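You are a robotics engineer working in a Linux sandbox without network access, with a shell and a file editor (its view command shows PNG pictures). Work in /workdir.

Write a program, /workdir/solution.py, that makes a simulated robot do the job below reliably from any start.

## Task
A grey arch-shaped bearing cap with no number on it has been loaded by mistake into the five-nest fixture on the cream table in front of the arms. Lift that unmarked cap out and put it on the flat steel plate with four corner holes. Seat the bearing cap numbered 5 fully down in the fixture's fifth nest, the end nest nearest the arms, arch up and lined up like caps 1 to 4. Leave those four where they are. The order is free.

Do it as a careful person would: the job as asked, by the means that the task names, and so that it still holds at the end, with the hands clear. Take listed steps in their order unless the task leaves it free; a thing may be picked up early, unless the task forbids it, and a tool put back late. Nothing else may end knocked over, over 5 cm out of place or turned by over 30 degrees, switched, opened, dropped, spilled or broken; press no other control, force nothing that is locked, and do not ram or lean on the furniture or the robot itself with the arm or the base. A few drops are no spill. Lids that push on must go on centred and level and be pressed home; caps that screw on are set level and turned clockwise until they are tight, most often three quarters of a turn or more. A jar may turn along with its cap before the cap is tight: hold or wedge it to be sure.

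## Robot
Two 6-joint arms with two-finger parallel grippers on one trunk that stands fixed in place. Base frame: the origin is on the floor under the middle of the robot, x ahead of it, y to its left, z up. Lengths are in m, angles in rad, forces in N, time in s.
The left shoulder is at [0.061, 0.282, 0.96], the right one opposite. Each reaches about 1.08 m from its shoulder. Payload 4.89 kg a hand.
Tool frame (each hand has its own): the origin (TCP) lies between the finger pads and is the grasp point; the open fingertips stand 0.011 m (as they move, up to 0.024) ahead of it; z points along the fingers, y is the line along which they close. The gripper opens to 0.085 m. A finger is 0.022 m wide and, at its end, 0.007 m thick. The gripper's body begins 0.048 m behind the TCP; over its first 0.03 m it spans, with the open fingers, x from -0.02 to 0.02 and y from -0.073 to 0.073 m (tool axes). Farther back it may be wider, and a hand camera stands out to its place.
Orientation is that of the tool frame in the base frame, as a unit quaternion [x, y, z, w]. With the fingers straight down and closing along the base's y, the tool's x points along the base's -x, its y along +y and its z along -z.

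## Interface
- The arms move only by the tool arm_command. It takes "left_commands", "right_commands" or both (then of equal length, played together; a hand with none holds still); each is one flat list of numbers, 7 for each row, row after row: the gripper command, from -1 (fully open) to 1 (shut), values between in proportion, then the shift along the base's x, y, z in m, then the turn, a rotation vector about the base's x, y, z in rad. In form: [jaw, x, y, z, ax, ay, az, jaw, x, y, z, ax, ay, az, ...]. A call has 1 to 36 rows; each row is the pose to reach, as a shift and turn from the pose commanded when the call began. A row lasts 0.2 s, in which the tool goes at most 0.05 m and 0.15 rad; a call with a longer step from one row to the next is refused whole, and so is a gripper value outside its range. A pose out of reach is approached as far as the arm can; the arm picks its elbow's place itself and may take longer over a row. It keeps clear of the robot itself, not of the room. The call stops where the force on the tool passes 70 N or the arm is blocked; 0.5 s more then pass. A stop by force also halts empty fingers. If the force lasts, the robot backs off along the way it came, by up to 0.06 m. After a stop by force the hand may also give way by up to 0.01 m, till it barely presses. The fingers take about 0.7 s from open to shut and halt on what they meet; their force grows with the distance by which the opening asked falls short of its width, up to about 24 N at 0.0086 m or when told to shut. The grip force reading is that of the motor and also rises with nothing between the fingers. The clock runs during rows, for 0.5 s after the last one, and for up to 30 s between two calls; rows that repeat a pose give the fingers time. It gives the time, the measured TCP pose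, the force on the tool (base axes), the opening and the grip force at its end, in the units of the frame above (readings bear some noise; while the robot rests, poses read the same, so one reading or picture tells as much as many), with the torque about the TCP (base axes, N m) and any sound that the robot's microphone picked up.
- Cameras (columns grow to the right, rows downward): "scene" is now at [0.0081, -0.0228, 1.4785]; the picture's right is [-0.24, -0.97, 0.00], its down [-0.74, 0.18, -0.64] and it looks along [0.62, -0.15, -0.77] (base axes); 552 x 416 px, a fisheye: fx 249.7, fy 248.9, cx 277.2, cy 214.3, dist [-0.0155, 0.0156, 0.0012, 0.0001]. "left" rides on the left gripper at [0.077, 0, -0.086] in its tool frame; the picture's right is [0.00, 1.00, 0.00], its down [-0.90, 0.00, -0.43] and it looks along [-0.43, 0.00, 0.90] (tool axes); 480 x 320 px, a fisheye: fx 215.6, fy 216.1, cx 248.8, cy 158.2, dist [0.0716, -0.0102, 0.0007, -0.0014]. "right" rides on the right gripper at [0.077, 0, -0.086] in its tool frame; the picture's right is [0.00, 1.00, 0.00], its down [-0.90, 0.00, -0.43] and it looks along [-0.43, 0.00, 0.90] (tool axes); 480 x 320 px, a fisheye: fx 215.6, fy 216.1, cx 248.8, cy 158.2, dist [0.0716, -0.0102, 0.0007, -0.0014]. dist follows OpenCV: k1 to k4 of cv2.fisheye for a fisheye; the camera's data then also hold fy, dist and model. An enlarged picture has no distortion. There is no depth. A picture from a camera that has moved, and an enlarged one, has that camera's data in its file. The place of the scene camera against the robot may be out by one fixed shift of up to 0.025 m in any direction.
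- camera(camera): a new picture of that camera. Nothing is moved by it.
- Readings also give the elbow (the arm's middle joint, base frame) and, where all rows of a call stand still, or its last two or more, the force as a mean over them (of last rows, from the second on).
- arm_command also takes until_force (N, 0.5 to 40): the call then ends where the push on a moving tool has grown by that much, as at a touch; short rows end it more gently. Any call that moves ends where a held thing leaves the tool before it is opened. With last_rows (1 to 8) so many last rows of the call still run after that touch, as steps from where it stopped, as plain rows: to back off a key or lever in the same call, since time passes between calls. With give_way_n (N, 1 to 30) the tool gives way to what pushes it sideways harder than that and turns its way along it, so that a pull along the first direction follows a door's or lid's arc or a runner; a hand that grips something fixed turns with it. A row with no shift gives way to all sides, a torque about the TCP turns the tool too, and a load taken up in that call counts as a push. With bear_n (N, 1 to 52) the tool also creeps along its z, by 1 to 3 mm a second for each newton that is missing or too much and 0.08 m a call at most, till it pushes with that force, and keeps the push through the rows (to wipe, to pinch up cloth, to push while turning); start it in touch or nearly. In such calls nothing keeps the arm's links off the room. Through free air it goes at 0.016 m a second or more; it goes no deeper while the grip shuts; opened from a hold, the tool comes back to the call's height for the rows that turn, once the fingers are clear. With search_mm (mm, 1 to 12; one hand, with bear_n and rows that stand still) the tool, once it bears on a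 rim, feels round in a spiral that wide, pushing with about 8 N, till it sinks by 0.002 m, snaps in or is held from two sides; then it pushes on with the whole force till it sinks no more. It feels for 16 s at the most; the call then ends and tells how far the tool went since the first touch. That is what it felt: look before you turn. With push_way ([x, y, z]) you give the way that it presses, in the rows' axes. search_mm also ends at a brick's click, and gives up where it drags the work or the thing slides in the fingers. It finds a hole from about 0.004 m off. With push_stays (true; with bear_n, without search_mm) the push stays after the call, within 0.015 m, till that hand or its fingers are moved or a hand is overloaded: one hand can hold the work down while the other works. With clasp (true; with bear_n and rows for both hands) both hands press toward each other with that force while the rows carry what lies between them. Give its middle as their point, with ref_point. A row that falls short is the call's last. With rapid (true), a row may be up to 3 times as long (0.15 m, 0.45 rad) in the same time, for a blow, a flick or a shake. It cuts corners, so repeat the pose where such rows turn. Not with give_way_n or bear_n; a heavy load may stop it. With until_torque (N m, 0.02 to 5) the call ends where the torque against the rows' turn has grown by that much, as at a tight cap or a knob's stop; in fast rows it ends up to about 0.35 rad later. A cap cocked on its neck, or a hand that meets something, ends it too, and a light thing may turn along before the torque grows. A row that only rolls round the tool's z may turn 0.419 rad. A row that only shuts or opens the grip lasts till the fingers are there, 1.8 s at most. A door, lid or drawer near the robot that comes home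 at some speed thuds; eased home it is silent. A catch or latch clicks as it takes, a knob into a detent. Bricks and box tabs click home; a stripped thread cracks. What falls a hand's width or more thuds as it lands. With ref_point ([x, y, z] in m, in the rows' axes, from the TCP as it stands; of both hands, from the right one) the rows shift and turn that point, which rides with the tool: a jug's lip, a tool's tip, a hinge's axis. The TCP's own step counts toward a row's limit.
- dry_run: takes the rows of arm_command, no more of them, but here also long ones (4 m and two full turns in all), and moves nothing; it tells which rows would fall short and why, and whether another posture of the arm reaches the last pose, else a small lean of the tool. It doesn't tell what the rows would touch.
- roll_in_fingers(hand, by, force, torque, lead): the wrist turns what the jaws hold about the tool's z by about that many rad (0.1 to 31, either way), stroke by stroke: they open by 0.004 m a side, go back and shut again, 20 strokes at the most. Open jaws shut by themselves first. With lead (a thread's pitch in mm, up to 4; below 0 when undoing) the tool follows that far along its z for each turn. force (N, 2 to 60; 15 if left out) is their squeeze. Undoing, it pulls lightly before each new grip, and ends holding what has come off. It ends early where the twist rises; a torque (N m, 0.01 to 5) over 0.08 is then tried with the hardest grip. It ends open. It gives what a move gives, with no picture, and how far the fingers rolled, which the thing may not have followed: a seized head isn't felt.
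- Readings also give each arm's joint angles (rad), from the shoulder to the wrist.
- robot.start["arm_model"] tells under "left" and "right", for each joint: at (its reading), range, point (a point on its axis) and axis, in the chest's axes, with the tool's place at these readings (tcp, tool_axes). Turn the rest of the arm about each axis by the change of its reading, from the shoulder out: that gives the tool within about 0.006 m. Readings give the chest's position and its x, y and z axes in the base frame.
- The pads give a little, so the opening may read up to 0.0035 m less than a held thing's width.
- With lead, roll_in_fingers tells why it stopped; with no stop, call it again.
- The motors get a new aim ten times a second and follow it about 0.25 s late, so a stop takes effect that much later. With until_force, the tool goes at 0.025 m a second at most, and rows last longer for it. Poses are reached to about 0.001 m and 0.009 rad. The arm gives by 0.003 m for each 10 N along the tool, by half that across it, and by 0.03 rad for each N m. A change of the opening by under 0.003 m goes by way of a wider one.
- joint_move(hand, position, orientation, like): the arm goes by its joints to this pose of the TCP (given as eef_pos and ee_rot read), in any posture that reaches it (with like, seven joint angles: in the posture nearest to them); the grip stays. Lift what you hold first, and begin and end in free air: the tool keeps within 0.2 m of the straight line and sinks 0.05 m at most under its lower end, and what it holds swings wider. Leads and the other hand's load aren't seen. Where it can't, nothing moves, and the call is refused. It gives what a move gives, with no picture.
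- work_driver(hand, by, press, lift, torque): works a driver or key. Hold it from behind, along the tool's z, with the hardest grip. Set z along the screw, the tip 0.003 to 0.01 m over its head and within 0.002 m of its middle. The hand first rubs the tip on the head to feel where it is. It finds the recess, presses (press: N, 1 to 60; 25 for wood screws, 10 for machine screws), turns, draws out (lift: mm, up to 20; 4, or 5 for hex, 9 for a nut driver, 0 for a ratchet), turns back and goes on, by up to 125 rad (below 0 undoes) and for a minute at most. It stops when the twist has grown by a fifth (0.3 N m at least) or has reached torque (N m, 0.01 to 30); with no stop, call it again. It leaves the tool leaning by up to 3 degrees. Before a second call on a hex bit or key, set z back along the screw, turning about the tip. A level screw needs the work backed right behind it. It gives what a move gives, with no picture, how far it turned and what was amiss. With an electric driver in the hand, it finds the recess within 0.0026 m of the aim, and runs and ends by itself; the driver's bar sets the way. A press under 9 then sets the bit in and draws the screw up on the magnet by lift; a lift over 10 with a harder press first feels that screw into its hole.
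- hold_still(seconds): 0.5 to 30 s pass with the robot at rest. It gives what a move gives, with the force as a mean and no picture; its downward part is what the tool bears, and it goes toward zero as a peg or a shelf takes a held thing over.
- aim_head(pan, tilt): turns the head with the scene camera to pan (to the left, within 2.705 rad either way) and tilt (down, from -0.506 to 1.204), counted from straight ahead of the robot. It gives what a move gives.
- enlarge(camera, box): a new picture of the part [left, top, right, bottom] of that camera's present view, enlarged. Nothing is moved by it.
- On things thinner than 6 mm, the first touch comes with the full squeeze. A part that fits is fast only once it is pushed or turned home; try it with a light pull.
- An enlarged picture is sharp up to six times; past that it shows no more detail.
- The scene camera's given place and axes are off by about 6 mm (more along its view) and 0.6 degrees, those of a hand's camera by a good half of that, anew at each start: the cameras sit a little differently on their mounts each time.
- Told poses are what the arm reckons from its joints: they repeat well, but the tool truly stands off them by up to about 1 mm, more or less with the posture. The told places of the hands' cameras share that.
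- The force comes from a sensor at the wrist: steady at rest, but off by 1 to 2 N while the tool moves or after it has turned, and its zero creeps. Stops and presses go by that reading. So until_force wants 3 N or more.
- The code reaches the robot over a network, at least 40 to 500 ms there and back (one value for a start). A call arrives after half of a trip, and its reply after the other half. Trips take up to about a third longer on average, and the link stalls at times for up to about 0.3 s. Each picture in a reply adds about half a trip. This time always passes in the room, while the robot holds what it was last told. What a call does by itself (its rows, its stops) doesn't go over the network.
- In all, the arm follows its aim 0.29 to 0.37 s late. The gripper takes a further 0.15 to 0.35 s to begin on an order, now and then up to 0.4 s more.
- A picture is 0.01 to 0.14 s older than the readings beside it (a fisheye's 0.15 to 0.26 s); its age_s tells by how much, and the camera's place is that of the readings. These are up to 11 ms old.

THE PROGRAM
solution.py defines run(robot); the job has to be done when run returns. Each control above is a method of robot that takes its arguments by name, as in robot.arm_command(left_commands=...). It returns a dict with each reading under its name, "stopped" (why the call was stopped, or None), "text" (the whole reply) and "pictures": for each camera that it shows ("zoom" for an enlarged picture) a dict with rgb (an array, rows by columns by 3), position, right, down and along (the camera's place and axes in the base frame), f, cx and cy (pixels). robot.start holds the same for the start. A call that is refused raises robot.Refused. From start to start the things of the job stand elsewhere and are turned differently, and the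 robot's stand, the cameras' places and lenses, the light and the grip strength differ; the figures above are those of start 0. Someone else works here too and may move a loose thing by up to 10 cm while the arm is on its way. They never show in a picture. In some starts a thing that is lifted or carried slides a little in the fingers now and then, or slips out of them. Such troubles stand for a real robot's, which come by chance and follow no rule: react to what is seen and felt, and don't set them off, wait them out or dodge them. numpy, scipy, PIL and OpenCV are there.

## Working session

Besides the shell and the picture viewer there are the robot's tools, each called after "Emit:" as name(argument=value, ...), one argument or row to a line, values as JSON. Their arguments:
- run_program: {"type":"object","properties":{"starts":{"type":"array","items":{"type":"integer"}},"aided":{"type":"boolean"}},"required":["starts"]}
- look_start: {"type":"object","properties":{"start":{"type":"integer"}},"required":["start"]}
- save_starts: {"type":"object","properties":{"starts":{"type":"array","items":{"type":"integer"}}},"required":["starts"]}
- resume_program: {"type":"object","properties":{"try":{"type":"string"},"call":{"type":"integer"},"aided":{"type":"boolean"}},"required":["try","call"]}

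Start 0 reads:
time_s: 0.0
left_eef_pos: [0.3772, 0.2879, 1.3006]
left_ee_rot: [0.0, 1.0, 0.0, -0.001]
left_force: [0.0, 0.0, 0.0]
left_ft_torque: [0.0, 0.0, 0.0]
left_width: 0.085
left_grasp_force: 0.1
left_joint angles: [-0.005, -0.316, 0.0, 1.414, 1.096, 1.571, -0.005]
left_elbow: [-0.072, 0.4119, 1.364]
right_eef_pos: [0.378, -0.0898, 1.254]
right_ee_rot: [0.001, 1.0, -0.001, 0.0]
right_force: [0.0, 0.0, 0.0]
right_ft_torque: [0.0, 0.0, 0.0]
right_width: 0.085
right_grasp_force: 0.1
right_joint angles: [0.508, -0.087, 0.0, 1.367, 1.279, 1.573, 0.508]
right_elbow: [0.0241, -0.4319, 1.3832]
chest position: [-0.0001, -0.0, 0.96]
chest axes: [[1.0, -0.0004, 0.0], [0.0004, 1.0, 0.0], [0.0, 0.0, 1.0]]
head pan, tilt: [-0.237, 0.873]
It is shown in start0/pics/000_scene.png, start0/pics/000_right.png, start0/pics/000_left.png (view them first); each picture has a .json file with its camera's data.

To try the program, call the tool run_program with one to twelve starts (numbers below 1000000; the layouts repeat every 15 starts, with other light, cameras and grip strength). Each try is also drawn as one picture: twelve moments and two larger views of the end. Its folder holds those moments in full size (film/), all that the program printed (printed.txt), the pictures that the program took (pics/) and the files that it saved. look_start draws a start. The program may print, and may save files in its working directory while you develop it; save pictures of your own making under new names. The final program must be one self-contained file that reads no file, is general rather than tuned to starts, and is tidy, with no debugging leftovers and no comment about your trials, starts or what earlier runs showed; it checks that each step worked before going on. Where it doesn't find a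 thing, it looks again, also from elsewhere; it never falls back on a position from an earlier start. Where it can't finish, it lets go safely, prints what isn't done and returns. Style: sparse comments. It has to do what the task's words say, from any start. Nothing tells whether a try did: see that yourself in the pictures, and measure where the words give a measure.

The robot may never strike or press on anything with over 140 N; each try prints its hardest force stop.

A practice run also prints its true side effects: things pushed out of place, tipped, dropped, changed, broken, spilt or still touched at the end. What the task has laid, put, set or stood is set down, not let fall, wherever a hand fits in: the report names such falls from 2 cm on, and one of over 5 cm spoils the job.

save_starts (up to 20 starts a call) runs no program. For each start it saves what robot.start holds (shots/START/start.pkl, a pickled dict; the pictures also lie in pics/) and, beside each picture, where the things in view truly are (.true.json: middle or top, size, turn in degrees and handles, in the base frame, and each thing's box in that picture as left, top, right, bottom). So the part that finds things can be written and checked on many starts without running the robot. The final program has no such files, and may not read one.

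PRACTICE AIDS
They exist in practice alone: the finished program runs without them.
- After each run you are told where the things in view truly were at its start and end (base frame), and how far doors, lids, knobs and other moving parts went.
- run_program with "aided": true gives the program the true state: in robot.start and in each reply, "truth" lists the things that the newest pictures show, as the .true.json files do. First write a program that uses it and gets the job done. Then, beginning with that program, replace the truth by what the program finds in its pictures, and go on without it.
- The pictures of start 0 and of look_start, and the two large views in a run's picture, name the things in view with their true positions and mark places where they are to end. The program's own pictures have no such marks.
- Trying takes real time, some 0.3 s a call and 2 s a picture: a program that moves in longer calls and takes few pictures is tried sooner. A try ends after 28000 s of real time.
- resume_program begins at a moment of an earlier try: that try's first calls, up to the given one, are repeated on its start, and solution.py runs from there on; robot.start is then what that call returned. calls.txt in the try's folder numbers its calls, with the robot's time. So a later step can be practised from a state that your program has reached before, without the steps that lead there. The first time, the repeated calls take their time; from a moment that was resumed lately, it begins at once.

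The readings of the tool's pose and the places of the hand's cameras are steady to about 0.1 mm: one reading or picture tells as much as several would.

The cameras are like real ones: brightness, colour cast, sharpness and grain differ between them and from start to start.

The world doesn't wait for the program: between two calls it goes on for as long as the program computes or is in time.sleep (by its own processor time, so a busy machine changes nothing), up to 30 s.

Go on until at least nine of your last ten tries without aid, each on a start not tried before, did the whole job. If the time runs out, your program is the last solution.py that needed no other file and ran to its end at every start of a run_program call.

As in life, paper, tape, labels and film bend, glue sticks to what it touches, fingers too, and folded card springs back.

```bash
cd /workdir; ls -laR . | head -50; cat start0/pics/*.json; nproc; python3 -c "import cv2, scipy, numpy; print(cv2.__version__, scipy.__version__, numpy.__version__)"; python3 --version
```

```text
.:
total 16
drwxr-xr-x  4 agent agent 4096 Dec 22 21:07 .
drwxr-xr-x 22 root  root  4096 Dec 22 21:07 ..
drwxr-xr-x  2 agent agent 4096 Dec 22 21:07 pics
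drwxr-xr-x  3 agent agent 4096 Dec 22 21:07 start0

./pics:
total 8
drwxr-xr-x 2 agent agent 4096 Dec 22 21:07 .
drwxr-xr-x 4 agent agent 4096 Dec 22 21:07 ..

./start0:
total 12
drwxr-xr-x 3 agent agent 4096 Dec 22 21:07 .
drwxr-xr-x 4 agent agent 4096 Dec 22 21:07 ..
drwxr-xr-x 2 agent agent 4096 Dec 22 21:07 pics

./start0/pics:
total 792
drwxr-xr-x 2 agent agent   4096 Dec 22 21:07 .
drwxr-xr-x 3 agent agent   4096 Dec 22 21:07 ..
-rw-r--r-- 1 agent agent    270 Jan  1  1970 000_left.json
-rw-r--r-- 1 agent agent 212775 Jan  1  1970 000_left.png
-rw-r--r-- 1 agent agent    273 Jan  1  1970 000_right.json
-rw-r--r-- 1 agent agent 240943 Jan  1  1970 000_right.png
-rw-r--r-- 1 agent agent    276 Jan  1  1970 000_scene.json
-rw-r--r-- 1 agent agent 332976 Jan  1  1970 000_scene.png
{"position": [0.3006, 0.2878, 1.3863], "right": [0.0004, 1.0, 0.0027], "down": [0.903, -0.0015, 0.4296], "along": [0.4296, 0.0023, -0.903], "f": 215.6, "cx": 248.8, "cy": 158.2, "fy": 216.1, "dist": [0.0716, -0.0102, 0.0007, -0.0014], "model": "fisheye", "age_s": 0.214}{"position": [0.3009, -0.0892, 1.3403], "right": [0.0014, 1.0, 0.0008], "down": [0.9021, -0.0015, 0.4314], "along": [0.4314, 0.0001, -0.9021], "f": 215.6, "cx": 248.8, "cy": 158.2, "fy": 216.1, "dist": [0.0716, -0.0102, 0.0007, -0.0014], "model": "fisheye", "age_s": 0.239}{"position": [0.0081, -0.0228, 1.4785], "right": [-0.2356, -0.9719, 0.0], "down": [-0.7445, 0.1805, -0.6428], "along": [0.6247, -0.1514, -0.7661], "f": 249.7, "cx": 277.2, "cy": 214.3, "fy": 248.9, "dist": [-0.0155, 0.0156, 0.0012, 0.0001], "model": "fisheye", "age_s": 0.196}2
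4.12.0 1.16.1 2.3.5
Python 3.13.15
```

View /workdir/start0/pics/000_scene.png

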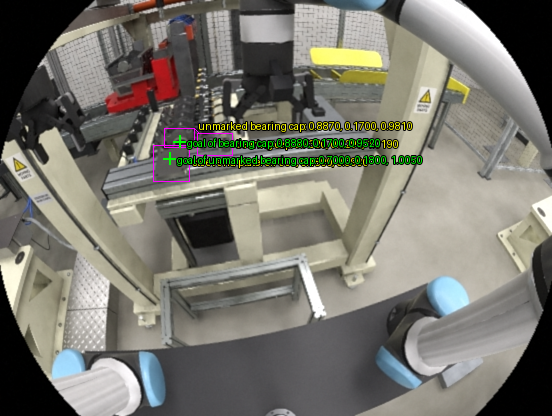

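View /workdir/start0/pics/000_right.png

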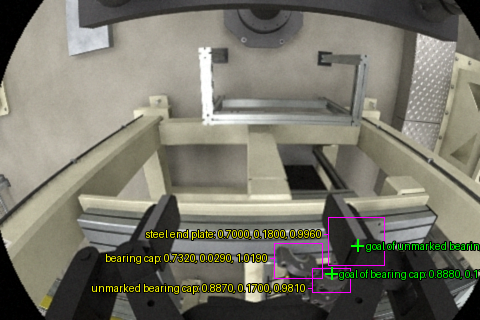

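View /workdir/start0/pics/000_left.png

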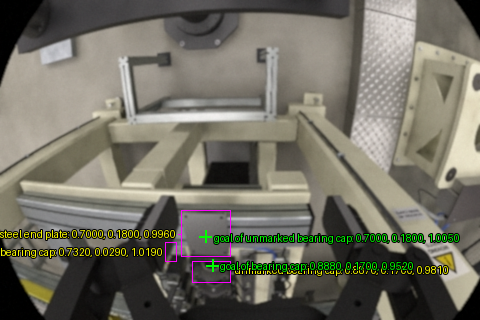

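Emit:
save_starts(
  starts=[0,1,2,3,4,5,6,7,8,9,10,11,12,13,14],
)

```text
shots/0: start.pkl, pics/000_scene.true.json, pics/000_right.true.json, pics/000_left.true.json
shots/1: start.pkl, pics/000_scene.true.json, pics/000_right.true.json, pics/000_left.true.json
shots/2: start.pkl, pics/000_scene.true.json, pics/000_right.true.json, pics/000_left.true.json
shots/3: start.pkl, pics/000_scene.true.json, pics/000_right.true.json, pics/000_left.true.json
shots/4: start.pkl, pics/000_scene.true.json, pics/000_right.true.json, pics/000_left.true.json
shots/5: start.pkl, pics/000_scene.true.json, pics/000_right.true.json, pics/000_left.true.json
shots/6: start.pkl, pics/000_scene.true.json, pics/000_right.true.json, pics/000_left.true.json
shots/7: start.pkl, pics/000_scene.true.json, pics/000_right.true.json, pics/000_left.true.json
shots/8: start.pkl, pics/000_scene.true.json, pics/000_right.true.json, pics/000_left.true.json
shots/9: start.pkl, pics/000_scene.true.json, pics/000_right.true.json, pics/000_left.true.json
shots/10: start.pkl, pics/000_scene.true.json, pics/000_right.true.json, pics/000_left.true.json
shots/11: start.pkl, pics/000_scene.true.json, pics/000_right.true.json, pics/000_left.true.json
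shots/12: start.pkl, pics/000_scene.true.json, pics/000_right.true.json, pics/000_left.true.json
shots/13: start.pkl, pics/000_scene.true.json, pics/000_right.true.json, pics/000_left.true.json
shots/14: start.pkl, pics/000_scene.true.json, pics/000_right.true.json, pics/000_left.true.json
```

Emit:
look_start(
  start=1,
)

```text
time_s: 0.0
left_eef_pos: [0.4838, 0.2828, 1.2515]
left_ee_rot: [0.0, 1.0, 0.0, 0.0]
left_force: [0.0, 0.0, 0.0]
left_ft_torque: [0.0, 0.0, 0.0]
left_width: 0.0851
left_grasp_force: 0.1
left_joint angles: [0.007, -0.12, 0.0, 1.401, 1.281, 1.571, 0.007]
left_elbow: [0.0089, 0.4131, 1.3821]
right_eef_pos: [0.3817, -0.0691, 1.285]
right_ee_rot: [0.0, 1.0, 0.0, 0.0]
right_force: [0.0, 0.0, 0.0]
right_ft_torque: [0.0, 0.0, 0.0]
right_width: 0.0851
right_grasp_force: 0.2
right_joint angles: [0.545, -0.019, 0.0, 1.218, 1.199, 1.571, 0.545]
right_elbow: [0.0489, -0.4178, 1.3852]
chest position: [-0.0001, 0.0, 0.9601]
chest axes: [[1.0, -0.0004, 0.0], [0.0004, 1.0, 0.0], [0.0, 0.0, 1.0]]
head pan, tilt: [0.129, 0.878]
pictures: runs/002_start1/pics/000_scene.png, runs/002_start1/pics/000_right.png, runs/002_start1/pics/000_left.png
```

```bash
cd /workdir; cat shots/0/pics/000_scene.true.json; echo; python3 -c "
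import pickle,json
d=pickle.load(open('shots/0/start.pkl','rb'))
for k,v in d.items():
    if k=='pictures':
        for c,p in v.items(): print(c,{a:(b if a!='rgb' else b.shape) for a,b in p.items()})
    else: print(k,repr(v))
for s in range(15):
    d=pickle.load(open(f'shots/{s}/start.pkl','rb'))
    print(s,d['left_eef_pos'],d['right_eef_pos'],d.get('head pan, tilt'),d['chest position'])
    t=json.load(open(f'shots/{s}/pics/000_scene.true.json'))
    print(t)
"
```

```text
{"time_s": 0.0, "things": [{"name": "unmarked bearing cap", "centre": [0.887, 0.17, 0.981], "size": [0.024, 0.112, 0.058], "yaw": 180.0, "tilt": 0, "foot_top_z": [0.952, 1.01], "box": [164, 128, 194, 147]}, {"name": "steel end plate", "centre": [0.7, 0.18, 0.996], "size": [0.15, 0.11, 0.012], "yaw": 180.0, "tilt": 0, "foot_top_z": [0.99, 1.002], "box": [153, 145, 189, 181]}, {"name": "bearing cap", "centre": [0.732, 0.029, 1.019], "size": [0.024, 0.112, 0.058], "yaw": -28.0, "tilt": 0, "foot_top_z": [0.99, 1.048], "box": [197, 133, 232, 155]}, {"name": "fifth gantry nest", "top": [0.888, 0.17, 0.952], "size": [0.028, 0.116], "yaw": 180.0}]}
stopped None
text 'time_s: 0.0\nleft_eef_pos: [0.3772, 0.2879, 1.3006]\nleft_ee_rot: [0.0, 1.0, 0.0, -0.001]\nleft_force: [0.0, 0.0, 0.0]\nleft_ft_torque: [0.0, 0.0, 0.0]\nleft_width: 0.085\nleft_grasp_force: 0.1\nleft_joint angles: [-0.005, -0.316, 0.0, 1.414, 1.096, 1.571, -0.005]\nleft_elbow: [-0.072, 0.4119, 1.364]\nright_eef_pos: [0.378, -0.0898, 1.254]\nright_ee_rot: [0.001, 1.0, -0.001, 0.0]\nright_force: [0.0, 0.0, 0.0]\nright_ft_torque: [0.0, 0.0, 0.0]\nright_width: 0.085\nright_grasp_force: 0.1\nright_joint angles: [0.508, -0.087, 0.0, 1.367, 1.279, 1.573, 0.508]\nright_elbow: [0.0241, -0.4319, 1.3832]\nchest position: [-0.0001, -0.0, 0.96]\nchest axes: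 [[1.0, -0.0004, 0.0], [0.0004, 1.0, 0.0], [0.0, 0.0, 1.0]]\nhead pan, tilt: [-0.237, 0.873]'
time_s 0.0
left_eef_pos [0.3772, 0.2879, 1.3006]
left_ee_rot [0.0, 1.0, 0.0, -0.001]
left_force [0.0, 0.0, 0.0]
left_ft_torque [0.0, 0.0, 0.0]
left_width 0.085
left_grasp_force 0.1
left_joint angles [-0.005, -0.316, 0.0, 1.414, 1.096, 1.571, -0.005]
left_elbow [-0.072, 0.4119, 1.364]
right_eef_pos [0.378, -0.0898, 1.254]
right_ee_rot [0.001, 1.0, -0.001, 0.0]
right_force [0.0, 0.0, 0.0]
right_ft_torque [0.0, 0.0, 0.0]
right_width 0.085
right_grasp_force 0.1
right_joint angles [0.508, -0.087, 0.0, 1.367, 1.279, 1.573, 0.508]
right_elbow [0.0241, -0.4319, 1.3832]
chest position [-0.0001, -0.0, 0.96]
chest axes [[1.0, -0.0004, 0.0], [0.0004, 1.0, 0.0], [0.0, 0.0, 1.0]]
head pan, tilt [-0.237, 0.873]
scene {'position': array([ 0.0081, -0.0228,  1.4785]), 'right': array([-0.2356, -0.9719,  0.    ]), 'down': array([-0.7445,  0.1805, -0.6428]), 'along': array([ 0.6247, -0.1514, -0.7661]), 'f': 249.7, 'cx': 277.2, 'cy': 214.3, 'fy': 248.9, 'dist': array([-0.0155,  0.0156,  0.0012,  0.0001]), 'model': 'fisheye', 'age_s': 0.196, 'rgb': (416, 552, 3)}
right {'position': array([ 0.3009, -0.0892,  1.3403]), 'right': array([1.4e-03, 1.0e+00, 8.0e-04]), 'down': array([ 0.9021, -0.0015,  0.4314]), 'along': array([ 4.314e-01,  1.000e-04, -9.021e-01]), 'f': 215.6, 'cx': 248.8, 'cy': 158.2, 'fy': 216.1, 'dist': array([ 0.0716, -0.0102,  0.0007, -0.0014]), 'model': 'fisheye', 'age_s': 0.239, 'rgb': (320, 480, 3)}
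left {'position': array([0.3006, 0.2878, 1.3863]), 'right': array([4.0e-04, 1.0e+00, 2.7e-03]), 'down': array([ 0.903 , -0.0015,  0.4296]), 'along': array([ 0.4296,  0.0023, -0.903 ]), 'f': 215.6, 'cx': 248.8, 'cy': 158.2, 'fy': 216.1, 'dist': array([ 0.0716, -0.0102,  0.0007, -0.0014]), 'model': 'fisheye', 'age_s': 0.214, 'rgb': (320, 480, 3)}
arm_model {'left': {'at': [-0.00576, -0.3166, 0.0, 1.41407, 1.09642, 1.57149, -0.00541], 'range': [[-2.96706, 2.96706], [-1.65806, 1.95477], [0.0, 0.0], [0.03491, 2.86234], [-1.15192, 4.76475], [-2.96706, 2.96706], [-3.05433, 3.05433]], 'point': [[0.06, 0.42, 0.0], [0.0608, 0.282, 0.0], [0.0608, 0.282, 0.0], [-0.0722, 0.4122, 0.4039], [0.2767, 0.4142, 0.5825], [0.2774, 0.2872, 0.5825], [0.3773, 0.2879, 0.4824]], 'axis': [[0.0, 0.0, -1.0], [-0.0057, 1.0, 0.0], [0.0, 0.0, 0.0], [-0.0057, 1.0, 0.0], [0.0057, -1.0, 0.0], [1.0, 0.0057, -0.0012], [0.0012, -0.0007, 1.0]], 'slides': [False, False, False, False, False, False, False], 'tcp': [0.3771, 0.288, 0.3404], 'tool_axes': [[-1.0, -0.0003, 0.0012], [-0.0003, 1.0, 0.0007], [-0.0012, 0.0007, -1.0]]}, 'right': {'at': [0.50824, -0.08709, 0.0, 1.36624, 1.27915, 1.57184, 0.50876], 'range': [[-2.96706, 2.96706], [-1.65806, 1.95477], [0.0, 0.0], [0.03491, 2.86234], [-1.15192, 4.76475], [-2.96706, 2.96706], [-3.05433, 3.05433]], 'point': [[0.06, -0.42, 0.0], [-0.0072, -0.2994, 0.0], [-0.0072, -0.2994, 0.0], [0.0243, -0.4319, 0.4234], [0.3523, -0.2492, 0.5361], [0.2905, -0.1382, 0.5361], [0.3779, -0.0896, 0.4361]], 'axis': [[0.0, 0.0, 1.0], [-0.4866, 0.8736, 0.0], [0.0, 0.0, 0.0], [-0.4866, 0.8736, 0.0], [0.4866, -0.8736, 0.0], [-0.8736, -0.4866, -0.0001], [0.0006, -0.0009, -1.0]], 'slides': [False, False, False, False, False, False, False], 'tcp': [0.378, -0.0898, 0.2941], 'tool_axes': [[-1.0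, 0.0005, -0.0006], [0.0005, 1.0, -0.0009], [0.0006, -0.0009, -1.0]]}}
0 [0.3772, 0.2879, 1.3006] [0.378, -0.0898, 1.254] [-0.237, 0.873] [-0.0001, -0.0, 0.96]
{'time_s': 0.0, 'things': [{'name': 'unmarked bearing cap', 'centre': [0.887, 0.17, 0.981], 'size': [0.024, 0.112, 0.058], 'yaw': 180.0, 'tilt': 0, 'foot_top_z': [0.952, 1.01], 'box': [164, 128, 194, 147]}, {'name': 'steel end plate', 'centre': [0.7, 0.18, 0.996], 'size': [0.15, 0.11, 0.012], 'yaw': 180.0, 'tilt': 0, 'foot_top_z': [0.99, 1.002], 'box': [153, 145, 189, 181]}, {'name': 'bearing cap', 'centre': [0.732, 0.029, 1.019], 'size': [0.024, 0.112, 0.058], 'yaw': -28.0, 'tilt': 0, 'foot_top_z': [0.99, 1.048], 'box': [197, 133, 232, 155]}, {'name': 'fifth gantry nest', 'top': [0.888, 0.17, 0.952], 'size': [0.028, 0.116], 'yaw': 180.0}]}
1 [0.4838, 0.2828, 1.2515] [0.3817, -0.0691, 1.285] [0.129, 0.878] [-0.0001, 0.0, 0.9601]
{'time_s': 0.0, 'things': [{'name': 'unmarked bearing cap', 'centre': [0.887, 0.17, 0.981], 'size': [0.024, 0.112, 0.058], 'yaw': 180.0, 'tilt': 0, 'foot_top_z': [0.952, 1.01], 'box': [251, 113, 280, 129]}, {'name': 'steel end plate', 'centre': [0.7, 0.18, 0.996], 'size': [0.15, 0.11, 0.012], 'yaw': 180.0, 'tilt': 0, 'foot_top_z': [0.99, 1.002], 'box': [232, 129, 272, 158]}, {'name': 'bearing cap', 'centre': [0.732, 0.042, 1.019], 'size': [0.024, 0.112, 0.058], 'yaw': 2.0, 'tilt': 0, 'foot_top_z': [0.99, 1.048], 'box': [278, 126, 313, 145]}, {'name': 'fifth gantry nest', 'top': [0.888, 0.17, 0.952], 'size': [0.028, 0.116], 'yaw': 180.0}]}
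2 [0.4473, 0.3386, 1.2548] [0.4552, -0.1321, 1.2319] [0.133, 0.829] [0.0002, -0.0001, 0.9602]
{'time_s': 0.0, 'things': [{'name': 'unmarked bearing cap', 'centre': [0.887, 0.17, 0.981], 'size': [0.024, 0.112, 0.058], 'yaw': 180.0, 'tilt': 0, 'foot_top_z': [0.952, 1.01], 'box': [252, 128, 281, 143]}, {'name': 'steel end plate', 'centre': [0.7, 0.18, 0.996], 'size': [0.15, 0.11, 0.012], 'yaw': 180.0, 'tilt': 0, 'foot_top_z': [0.99, 1.002], 'box': [234, 144, 273, 174]}, {'name': 'bearing cap', 'centre': [0.731, 0.012, 1.019], 'size': [0.024, 0.112, 0.058], 'yaw': 162.0, 'tilt': 0, 'foot_top_z': [0.99, 1.048], 'box': [288, 141, 321, 163]}, {'name': 'fifth gantry nest', 'top': [0.888, 0.17, 0.952], 'size': [0.028, 0.116], 'yaw': 180.0}]}
3 [0.4213, 0.2177, 1.2717] [0.3778, -0.0888, 1.2263] [0.271, 0.709] [0.0001, 0.0, 0.9598]
{'time_s': 0.0, 'things': [{'name': 'unmarked bearing cap', 'centre': [0.887, 0.17, 0.981], 'size': [0.024, 0.112, 0.058], 'yaw': -180.0, 'tilt': 0, 'foot_top_z': [0.952, 1.01], 'box': [286, 160, 314, 176]}, {'name': 'steel end plate', 'centre': [0.7, 0.18, 0.996], 'size': [0.15, 0.11, 0.012], 'yaw': -180.0, 'tilt': 0, 'foot_top_z': [0.99, 1.002], 'box': [266, 176, 307, 207]}, {'name': 'bearing cap', 'centre': [0.73, 0.043, 1.019], 'size': [0.024, 0.112, 0.058], 'yaw': 17.0, 'tilt': 0, 'foot_top_z': [0.99, 1.048], 'box': [311, 176, 346, 196]}, {'name': 'fifth gantry nest', 'top': [0.888, 0.17, 0.952], 'size': [0.028, 0.116], 'yaw': -180.0}]}
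4 [0.4419, 0.3443, 1.2762] [0.3709, -0.1138, 1.2573] [-0.183, 0.297] [-0.0001, 0.0, 0.9599]
{'time_s': 0.0, 'things': [{'name': 'unmarked bearing cap', 'centre': [0.887, 0.17, 0.981], 'size': [0.024, 0.112, 0.058], 'yaw': -180.0, 'tilt': 0, 'foot_top_z': [0.952, 1.01], 'box': [178, 279, 207, 297]}, {'name': 'steel end plate', 'centre': [0.7, 0.18, 0.996], 'size': [0.15, 0.11, 0.012], 'yaw': -180.0, 'tilt': 0, 'foot_top_z': [0.99, 1.002], 'box': [160, 296, 203, 334]}, {'name': 'bearing cap', 'centre': [0.738, 0.04, 1.019], 'size': [0.024, 0.112, 0.058], 'yaw': 161.0, 'tilt': 0, 'foot_top_z': [0.99, 1.048], 'box': [206, 291, 240, 311]}, {'name': 'fifth gantry nest', 'top': [0.888, 0.17, 0.952], 'size': [0.028, 0.116], 'yaw': -180.0}]}
5 [0.4171, 0.2268, 1.2639] [0.4467, -0.159, 1.2046] [0.012, 0.374] [0.0, 0.0, 0.96]
{'time_s': 0.0, 'things': [{'name': 'unmarked bearing cap', 'centre': [0.887, 0.12, 0.981], 'size': [0.024, 0.112, 0.058], 'yaw': 180.0, 'tilt': 0, 'foot_top_z': [0.952, 1.01], 'box': [233, 256, 261, 271]}, {'name': 'steel end plate', 'centre': [0.7, 0.13, 0.996], 'size': [0.15, 0.11, 0.012], 'yaw': 180.0, 'tilt': 0, 'foot_top_z': [0.99, 1.002], 'box': [217, 275, 256, 306]}, {'name': 'bearing cap', 'centre': [0.731, -0.036, 1.019], 'size': [0.024, 0.112, 0.058], 'yaw': 163.0, 'tilt': 0, 'foot_top_z': [0.99, 1.048], 'box': [271, 271, 304, 291]}, {'name': 'fifth gantry nest', 'top': [0.888, 0.12, 0.952], 'size': [0.028, 0.116], 'yaw': 180.0}]}
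6 [0.3399, 0.1876, 1.3159] [0.4602, -0.1139, 1.2039] [0.316, 0.375] [-0.0, -0.0001, 0.96]
{'time_s': 0.0, 'things': [{'name': 'unmarked bearing cap', 'centre': [0.887, 0.17, 0.981], 'size': [0.024, 0.112, 0.058], 'yaw': 180.0, 'tilt': 0, 'foot_top_z': [0.952, 1.01], 'box': [296, 253, 324, 270]}, {'name': 'steel end plate', 'centre': [0.7, 0.18, 0.996], 'size': [0.15, 0.11, 0.012], 'yaw': 180.0, 'tilt': 0, 'foot_top_z': [0.99, 1.002], 'box': [276, 269, 316, 301]}, {'name': 'bearing cap', 'centre': [0.75, 0.01, 1.019], 'size': [0.024, 0.112, 0.058], 'yaw': 180.0, 'tilt': 0, 'foot_top_z': [0.99, 1.048], 'box': [331, 269, 365, 291]}, {'name': 'fifth gantry nest', 'top': [0.888, 0.17, 0.952], 'size': [0.028, 0.116], 'yaw': 180.0}]}
7 [0.3417, 0.1841, 1.3306] [0.4618, -0.1074, 1.203] [0.229, 0.799] [-0.0001, -0.0001, 0.96]
{'time_s': 0.0, 'things': [{'name': 'unmarked bearing cap', 'centre': [0.887, 0.12, 0.981], 'size': [0.024, 0.112, 0.058], 'yaw': 180.0, 'tilt': 0, 'foot_top_z': [0.952, 1.01], 'box': [290, 134, 320, 151]}, {'name': 'steel end plate', 'centre': [0.7, 0.13, 0.996], 'size': [0.15, 0.11, 0.012], 'yaw': 180.0, 'tilt': 0, 'foot_top_z': [0.99, 1.002], 'box': [273, 149, 313, 181]}, {'name': 'bearing cap', 'centre': [0.75, -0.04, 1.019], 'size': [0.024, 0.112, 0.058], 'yaw': 180.0, 'tilt': 0, 'foot_top_z': [0.99, 1.048], 'box': [328, 148, 364, 169]}, {'name': 'fifth gantry nest', 'top': [0.888, 0.12, 0.952], 'size': [0.028, 0.116], 'yaw': 180.0}]}
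8 [0.347, 0.1732, 1.3171] [0.3832, -0.0609, 1.2994] [0.447, 0.202] [-0.0, -0.0, 0.9599]
{'time_s': 0.0, 'things': [{'name': 'unmarked bearing cap', 'centre': [0.887, 0.17, 0.981], 'size': [0.024, 0.112, 0.058], 'yaw': 180.0, 'tilt': 0, 'foot_top_z': [0.952, 1.01], 'box': [329, 304, 358, 323]}, {'name': 'steel end plate', 'centre': [0.7, 0.18, 0.996], 'size': [0.15, 0.11, 0.012], 'yaw': 180.0, 'tilt': 0, 'foot_top_z': [0.99, 1.002], 'box': [307, 320, 348, 356]}, {'name': 'bearing cap', 'centre': [0.75, 0.01, 1.019], 'size': [0.024, 0.112, 0.058], 'yaw': 180.0, 'tilt': 0, 'foot_top_z': [0.99, 1.048], 'box': [361, 319, 398, 346]}, {'name': 'fifth gantry nest', 'top': [0.888, 0.17, 0.952], 'size': [0.028, 0.116], 'yaw': 180.0}]}
9 [0.3373, 0.1916, 1.3035] [0.3721, -0.1119, 1.2493] [0.14, 0.36] [-0.0001, -0.0, 0.96]
{'time_s': 0.0, 'things': [{'name': 'unmarked bearing cap', 'centre': [0.887, 0.12, 0.981], 'size': [0.024, 0.112, 0.058], 'yaw': 180.0, 'tilt': 0, 'foot_top_z': [0.952, 1.01], 'box': [270, 257, 298, 272]}, {'name': 'steel end plate', 'centre': [0.7, 0.13, 0.996], 'size': [0.15, 0.11, 0.012], 'yaw': 180.0, 'tilt': 0, 'foot_top_z': [0.99, 1.002], 'box': [253, 274, 292, 306]}, {'name': 'bearing cap', 'centre': [0.75, -0.04, 1.019], 'size': [0.024, 0.112, 0.058], 'yaw': 180.0, 'tilt': 0, 'foot_top_z': [0.99, 1.048], 'box': [308, 270, 341, 290]}, {'name': 'fifth gantry nest', 'top': [0.888, 0.12, 0.952], 'size': [0.028, 0.116], 'yaw': 180.0}]}
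10 [0.4636, 0.3151, 1.2326] [0.4617, -0.1083, 1.2039] [0.387, 0.852] [0.0001, 0.0, 0.9598]
{'time_s': 0.0, 'things': [{'name': 'unmarked bearing cap', 'centre': [0.887, 0.17, 0.981], 'size': [0.024, 0.112, 0.058], 'yaw': 180.0, 'tilt': 0, 'foot_top_z': [0.952, 1.01], 'box': [318, 119, 348, 137]}, {'name': 'steel end plate', 'centre': [0.7, 0.18, 0.996], 'size': [0.15, 0.11, 0.012], 'yaw': 180.0, 'tilt': 0, 'foot_top_z': [0.99, 1.002], 'box': [297, 133, 339, 166]}, {'name': 'bearing cap', 'centre': [0.75, 0.01, 1.019], 'size': [0.024, 0.112, 0.058], 'yaw': 180.0, 'tilt': 0, 'foot_top_z': [0.99, 1.048], 'box': [353, 138, 389, 162]}, {'name': 'fifth gantry nest', 'top': [0.888, 0.17, 0.952], 'size': [0.028, 0.116], 'yaw': 180.0}]}
11 [0.478, 0.2933, 1.2312] [0.3771, -0.0921, 1.2707] [0.398, 0.405] [-0.0001, -0.0, 0.96]
{'time_s': 0.0, 'things': [{'name': 'unmarked bearing cap', 'centre': [0.887, 0.12, 0.981], 'size': [0.024, 0.112, 0.058], 'yaw': 180.0, 'tilt': 0, 'foot_top_z': [0.952, 1.01], 'box': [330, 249, 358, 267]}, {'name': 'steel end plate', 'centre': [0.7, 0.13, 0.996], 'size': [0.15, 0.11, 0.012], 'yaw': 180.0, 'tilt': 0, 'foot_top_z': [0.99, 1.002], 'box': [313, 263, 352, 299]}, {'name': 'bearing cap', 'centre': [0.75, -0.04, 1.019], 'size': [0.024, 0.112, 0.058], 'yaw': 180.0, 'tilt': 0, 'foot_top_z': [0.99, 1.048], 'box': [366, 265, 401, 288]}, {'name': 'fifth gantry nest', 'top': [0.888, 0.12, 0.952], 'size': [0.028, 0.116], 'yaw': 180.0}]}
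12 [0.4783, 0.2917, 1.2411] [0.4633, -0.0999, 1.2042] [0.297, 0.625] [-0.0002, -0.0, 0.9599]
{'time_s': 0.0, 'things': [{'name': 'unmarked bearing cap', 'centre': [0.887, 0.17, 0.981], 'size': [0.024, 0.112, 0.058], 'yaw': 180.0, 'tilt': 0, 'foot_top_z': [0.952, 1.01], 'box': [293, 182, 320, 198]}, {'name': 'steel end plate', 'centre': [0.7, 0.18, 0.996], 'size': [0.15, 0.11, 0.012], 'yaw': 180.0, 'tilt': 0, 'foot_top_z': [0.99, 1.002], 'box': [272, 198, 312, 228]}, {'name': 'bearing cap', 'centre': [0.75, 0.01, 1.019], 'size': [0.024, 0.112, 0.058], 'yaw': 180.0, 'tilt': 0, 'foot_top_z': [0.99, 1.048], 'box': [327, 198, 360, 218]}, {'name': 'fifth gantry nest', 'top': [0.888, 0.17, 0.952], 'size': [0.028, 0.116], 'yaw': 180.0}]}
13 [0.3908, 0.2677, 1.2847] [0.3686, -0.1229, 1.2706] [0.431, 0.52] [-0.0001, 0.0, 0.9602]
{'time_s': 0.0, 'things': [{'name': 'unmarked bearing cap', 'centre': [0.887, 0.12, 0.981], 'size': [0.024, 0.112, 0.058], 'yaw': 180.0, 'tilt': 0, 'foot_top_z': [0.952, 1.01], 'box': [340, 220, 369, 238]}, {'name': 'steel end plate', 'centre': [0.7, 0.13, 0.996], 'size': [0.15, 0.11, 0.012], 'yaw': 180.0, 'tilt': 0, 'foot_top_z': [0.99, 1.002], 'box': [321, 234, 362, 270]}, {'name': 'bearing cap', 'centre': [0.75, -0.04, 1.019], 'size': [0.024, 0.112, 0.058], 'yaw': 180.0, 'tilt': 0, 'foot_top_z': [0.99, 1.048], 'box': [376, 238, 411, 262]}, {'name': 'fifth gantry nest', 'top': [0.888, 0.12, 0.952], 'size': [0.028, 0.116], 'yaw': 180.0}]}
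14 [0.4699, 0.3052, 1.2632] [0.3632, -0.1359, 1.3018] [-0.3, 0.738] [0.0, 0.0, 0.96]
{'time_s': 0.0, 'things': [{'name': 'unmarked bearing cap', 'centre': [0.887, 0.12, 0.981], 'size': [0.024, 0.112, 0.058], 'yaw': 180.0, 'tilt': 0, 'foot_top_z': [0.952, 1.01], 'box': [160, 165, 190, 183]}, {'name': 'steel end plate', 'centre': [0.7, 0.13, 0.996], 'size': [0.15, 0.11, 0.012], 'yaw': 180.0, 'tilt': 0, 'foot_top_z': [0.99, 1.002], 'box': [152, 181, 186, 217]}, {'name': 'bearing cap', 'centre': [0.75, -0.04, 1.019], 'size': [0.024, 0.112, 0.058], 'yaw': 180.0, 'tilt': 0, 'foot_top_z': [0.99, 1.048], 'box': [198, 165, 233, 186]}, {'name': 'fifth gantry nest', 'top': [0.888, 0.12, 0.952], 'size': [0.028, 0.116], 'yaw': 180.0}]}
```

View /workdir/runs/002_start1/pics/000_scene.png

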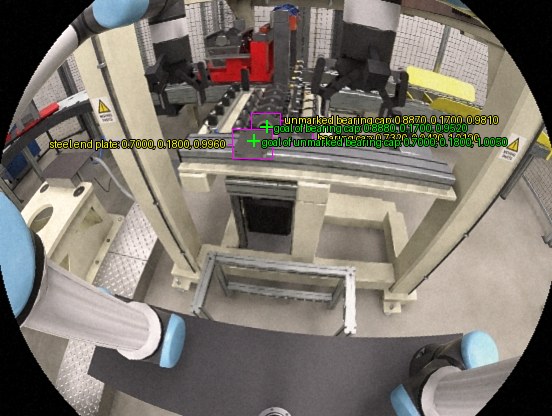

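```bash
cd /workdir; cat > solution.py <<'EOF'
import numpy as np, cv2
def proj(p, X):
    d = np.asarray(X, float) - p['position']
    x, y, z = d @ p['right'], d @ p['down'], d @ p['along']
    r = np.hypot(x, y); th = np.arctan2(r, z); k = p['dist']
    td = th*(1+k[0]*th**2+k[1]*th**4+k[2]*th**6+k[3]*th**8)
    return np.array([p['cx']+p['f']*td*x/r, p['cy']+p['fy']*td*y/r])
def run(robot):
    r = robot.aim_head(pan=0.15, tilt=0.3)
    print(r['text']); print(r.keys())
    p = robot.camera(camera='scene')['pictures']['scene']
    for X, h in (([0.82,0.13,1.0],70),([0.9,0.17,0.98],35),([0.73,0.04,1.02],35)):
        u,v = proj(p, X)
        r = robot.enlarge(camera='scene', box=[int(u-h),int(v-h*.75),int(u+h),int(v+h*.75)])
        print(r['text'])
        print({k:(v if k!='rgb' else v.shape) for k,v in r['pictures']['zoom'].items()})
    robot.aim_head(pan=0.15, tilt=-0.1)
    robot.camera(camera='scene')
    for hand in ('left','right'):
        P = np.array(robot.start[hand+'_eef_pos'])
        for T in ([0.887,0.17,1.1],[0.887,0.17,0.99],[0.887,0.12,1.15],[0.887,0.12,1.25],[0.73,-0.04,1.03],[0.73,-0.14,1.15]):
            r = robot.dry_run(**{hand+'_commands':[-1,*(np.array(T)-P),0,0,0]})
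            print(hand, T, r['text'])
    print(r)
EOF
```

```text
(no output)
```

Emit:
run_program(
  starts=[1],
  aided=true,
)

```text
start 1: the program ran to its end; ended at 8 s after 19 calls; force stops 0; side effects: none; picture: runs/003_start1/film.png
truly, at the start (base frame, m): unmarked bearing cap middle [0.887, 0.17, 0.981], turned 180.0 degrees; steel end plate middle [0.7, 0.18, 0.996], turned 180.0 degrees; bearing cap middle [0.732, 0.042, 1.019], turned 2.0 degrees; fifth gantry nest top [0.888, 0.17, 0.952], turned 180.0 degrees
truly, at the end (base frame, m): unmarked bearing cap middle [0.887, 0.17, 0.981], turned 180.0 degrees; steel end plate middle [0.7, 0.18, 0.996], turned 180.0 degrees; bearing cap middle [0.732, 0.042, 1.019], turned 2.0 degrees; fifth gantry nest top [0.888, 0.17, 0.952], turned 180.0 degrees
d (1 is at the shoulder); short by 0.038 m and 0.0 rad; no clear posture reaches the last pose from here; it does with the tool turned by [0.0, -0.524, 0.0] rad about the base axes)
left [0.887, 0.17, 0.99] every row is in reach
left [0.887, 0.12, 1.15] left hand would fall short: row 1 (row 1: joint 3 at its end (1 is at the shoulder); short by 0.088 m and 0.0 rad; no clear posture reaches the last pose from here; it does with the tool turned by [0.0, -0.524, 0.0] rad about the base axes)
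left [0.887, 0.12, 1.25] left hand would fall short: row 1 (row 1: joint 3 at its end (1 is at the shoulder); short by 0.146 m and 0.0 rad; no clear posture reaches the last pose from here)
left [0.73, -0.04, 1.03] every row is in reach
left [0.73, -0.14, 1.15] left hand would fall short: row 1 (row 1: joint 3 at its end (1 is at the shoulder); short by 0.085 m and 0.0 rad; no clear posture reaches the last pose from here; it does with the tool turned by [-0.367, -0.367, 0.0] rad about the base axes)
right [0.887, 0.17, 1.1] right hand would fall short: row 1 (row 1: joint 3 at its end (1 is at the shoulder); short by 0.244 m and 0.0 rad; no clear posture reaches the last pose from here)
right [0.887, 0.17, 0.99] right hand would fall short: row 1 (row 1: joint 3 at its end (1 is at the shoulder); short by 0.2 m and 0.0 rad; no clear posture reaches the last pose from here)
right [0.887, 0.12, 1.15] right hand would fall short: row 1 (row 1: joint 3 at its end (1 is at the shoulder); short by 0.233 m and 0.0 rad; no clear posture reaches the last pose from here)
right [0.887, 0.12, 1.25] right hand would fall short: row 1 (row 1: joint 3 at its end (1 is at the shoulder); short by 0.28 m and 0.0 rad; no clear posture reaches the last pose from here)
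right [0.73, -0.04, 1.03] every row is in reach
right [0.73, -0.14, 1.15] every row is in reach
{'stopped': None, 'text': 'every row is in reach', 'every row is in reach': '', 'truth': [{'name': 'unmarked bearing cap', 'centre': [0.887, 0.17, 0.981], 'size': [0.024, 0.112, 0.058], 'yaw': 180.0, 'tilt': 0, 'foot_top_z': [0.952, 1.01]}, {'name': 'steel end plate', 'centre': [0.7, 0.18, 0.996], 'size': [0.15, 0.11, 0.012], 'yaw': 180.0, 'tilt': 0, 'foot_top_z': [0.99, 1.002]}, {'name': 'bearing cap', 'centre': [0.732, 0.042, 1.019], 'size': [0.024, 0.112, 0.058], 'yaw': 2.0, 'tilt': 0, 'foot_top_z': [0.99, 1.048]}, {'name': 'fifth gantry nest', 'top': [0.888, 0.17, 0.952], 'size': [0.028, 0.116], 'yaw': 180.0}], 'pictures': {}}
```

```bash
cd /workdir; ls -R runs/003_start1; head -c 3500 runs/003_start1/printed.txt; cat runs/003_start1/calls.txt | head -8
```

```text
runs/003_start1:
calls.txt
film
film.png
pics
printed.txt
solution.py

runs/003_start1/film:
00_0s.png
01_0s.png
02_2s.png
03_2s.png
04_2s.png
05_2s.png
06_5s.png
07_5s.png
08_5s.png
09_5s.png
10_8s.png
11_8s.png

runs/003_start1/pics:
000_left.json
000_left.png
000_right.json
000_right.png
000_scene.json
000_scene.png
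002_scene.json
002_scene.png
003_zoom.json
003_zoom.png
004_zoom.json
004_zoom.png
005_zoom.json
005_zoom.png
007_scene.json
007_scene.png
time_s: 1.5
left_eef_pos: [0.4837, 0.283, 1.2515]
left_ee_rot: [0.0, 1.0, 0.0, 0.0]
left_force: [0.1, 0.2, 0.0]
left_ft_torque: [-0.02, 0.03, 0.0]
left_width: 0.0851
left_grasp_force: 0.2
left_joint angles: [0.007, -0.12, 0.0, 1.401, 1.281, 1.571, 0.007]
left_elbow: [0.0089, 0.4131, 1.3821]
right_eef_pos: [0.3817, -0.0691, 1.285]
right_ee_rot: [0.0, 1.0, 0.0, 0.0]
right_force: [0.4, 0.3, 0.1]
right_ft_torque: [-0.03, 0.06, 0.0]
right_width: 0.0851
right_grasp_force: 0.1
right_joint angles: [0.543, -0.019, 0.0, 1.218, 1.199, 1.571, 0.545]
right_elbow: [0.0489, -0.4178, 1.3852]
chest position: [-0.0001, 0.0, 0.9601]
chest axes: [[1.0, 0.0, 0.0], [0.0, 1.0, 0.0], [0.0, 0.0, 1.0]]
head pan, tilt: [0.15, 0.3]
dict_keys(['stopped', 'text', 'time_s', 'left_eef_pos', 'left_ee_rot', 'left_force', 'left_ft_torque', 'left_width', 'left_grasp_force', 'left_joint angles', 'left_elbow', 'right_eef_pos', 'right_ee_rot', 'right_force', 'right_ft_torque', 'right_width', 'right_grasp_force', 'right_joint angles', 'right_elbow', 'chest position', 'chest axes', 'head pan, tilt', 'truth', 'pictures'])
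3.47 times; it has an f, cx and cy of its own
{'position': array([0.0355, 0.0183, 1.5431]), 'right': array([ 0.1492, -0.9888,  0.    ]), 'down': array([-0.2931, -0.0442, -0.9551]), 'along': array([ 0.9444,  0.1425, -0.2964]), 'f': 867.0, 'cx': 272.4, 'cy': -12.9, 'age_s': 0.227, 'rgb': (552, 552, 3)}
7.44 times; it has an f, cx and cy of its own
{'position': array([0.0355, 0.0183, 1.5431]), 'right': array([ 0.1492, -0.9888,  0.    ]), 'down': array([-0.2931, -0.0442, -0.9551]), 'along': array([ 0.9444,  0.1425, -0.2964]), 'f': 1859.0, 'cx': 317.0, 'cy': -245.1, 'age_s': 0.243, 'rgb': (552, 552, 3)}
7.20 times; it has an f, cx and cy of its own
{'position': array([0.0355, 0.0183, 1.5431]), 'right': array([ 0.1492, -0.9888,  0.    ]), 'down': array([-0.2931, -0.0442, -0.9551]), 'along': array([ 0.9444,  0.1425, -0.2964]), 'f': 1796.7, 'cx': 86.9, 'cy': -387.3, 'age_s': 0.225, 'rgb': (552, 552, 3)}
left [0.887, 0.17, 1.1] left hand would fall short: row 1 (row 1: joint 3 at its end (1 is at the shoulder); short by 0.038 m and 0.0 rad; no clear posture reaches the last pose from here; it does with the tool turned by [0.0, -0.524, 0.0] rad about the base axes)
left [0.887, 0.17, 0.99] every row is in reach
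left [0.887, 0.12, 1.15] left hand would fall short: row 1 (row 1: joint 3 at its end (1 is at the shoulder); short by 0.088 m and 0.0 rad; no clear posture reaches the last pose from here; it does with the tool turned by [0.0, -0.524, 0.0] rad about the base axes)
left [0.887, 0.12, 1.25] left hand would fall short: row 1 (row 1: joint 3 at its end (1 is at the shoulder); short by 0.146 m and 0.0 rad; no clear posture reaches the last pose from here)
left [0.73, -0.04, 1.03] every row is in reach
left [0.73, -0.14, 1.15] left hand would fall short: row 1 (row 1: joint 3 at its end (1 is at the shoulder); short by 0.085 m and 0.0 rad; no clear posture reaches the last pose from here; it does with the tool turned by [-0.367, -0.367, 0.0] rad about the base axes)
right [0.887, 0.17, 1.1] right hand would fall short: row 1 (row 1: joint 3 at its end (1 is at the shoulder); short by 0.244 m and 0.0 rad; no clear posture reaches the last pose from here)
right [0.887, 0.17, 0.99] right hand would fall short: row 1 (row 1: joint 3 at its end (1 is at the shoulder); short by 0.2 m and 0.0 rad; no clear posture reaches the last pose from here)
right [0.887, 0.12, 1.15] ri1 1.5 s aim_head
2 1.8 s camera
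3 2.1 s enlarge
4 2.5 s enlarge
5 2.8 s enlarge
6 4.4 s aim_head
7 4.7 s camera
8 5.0 s dry_run
```

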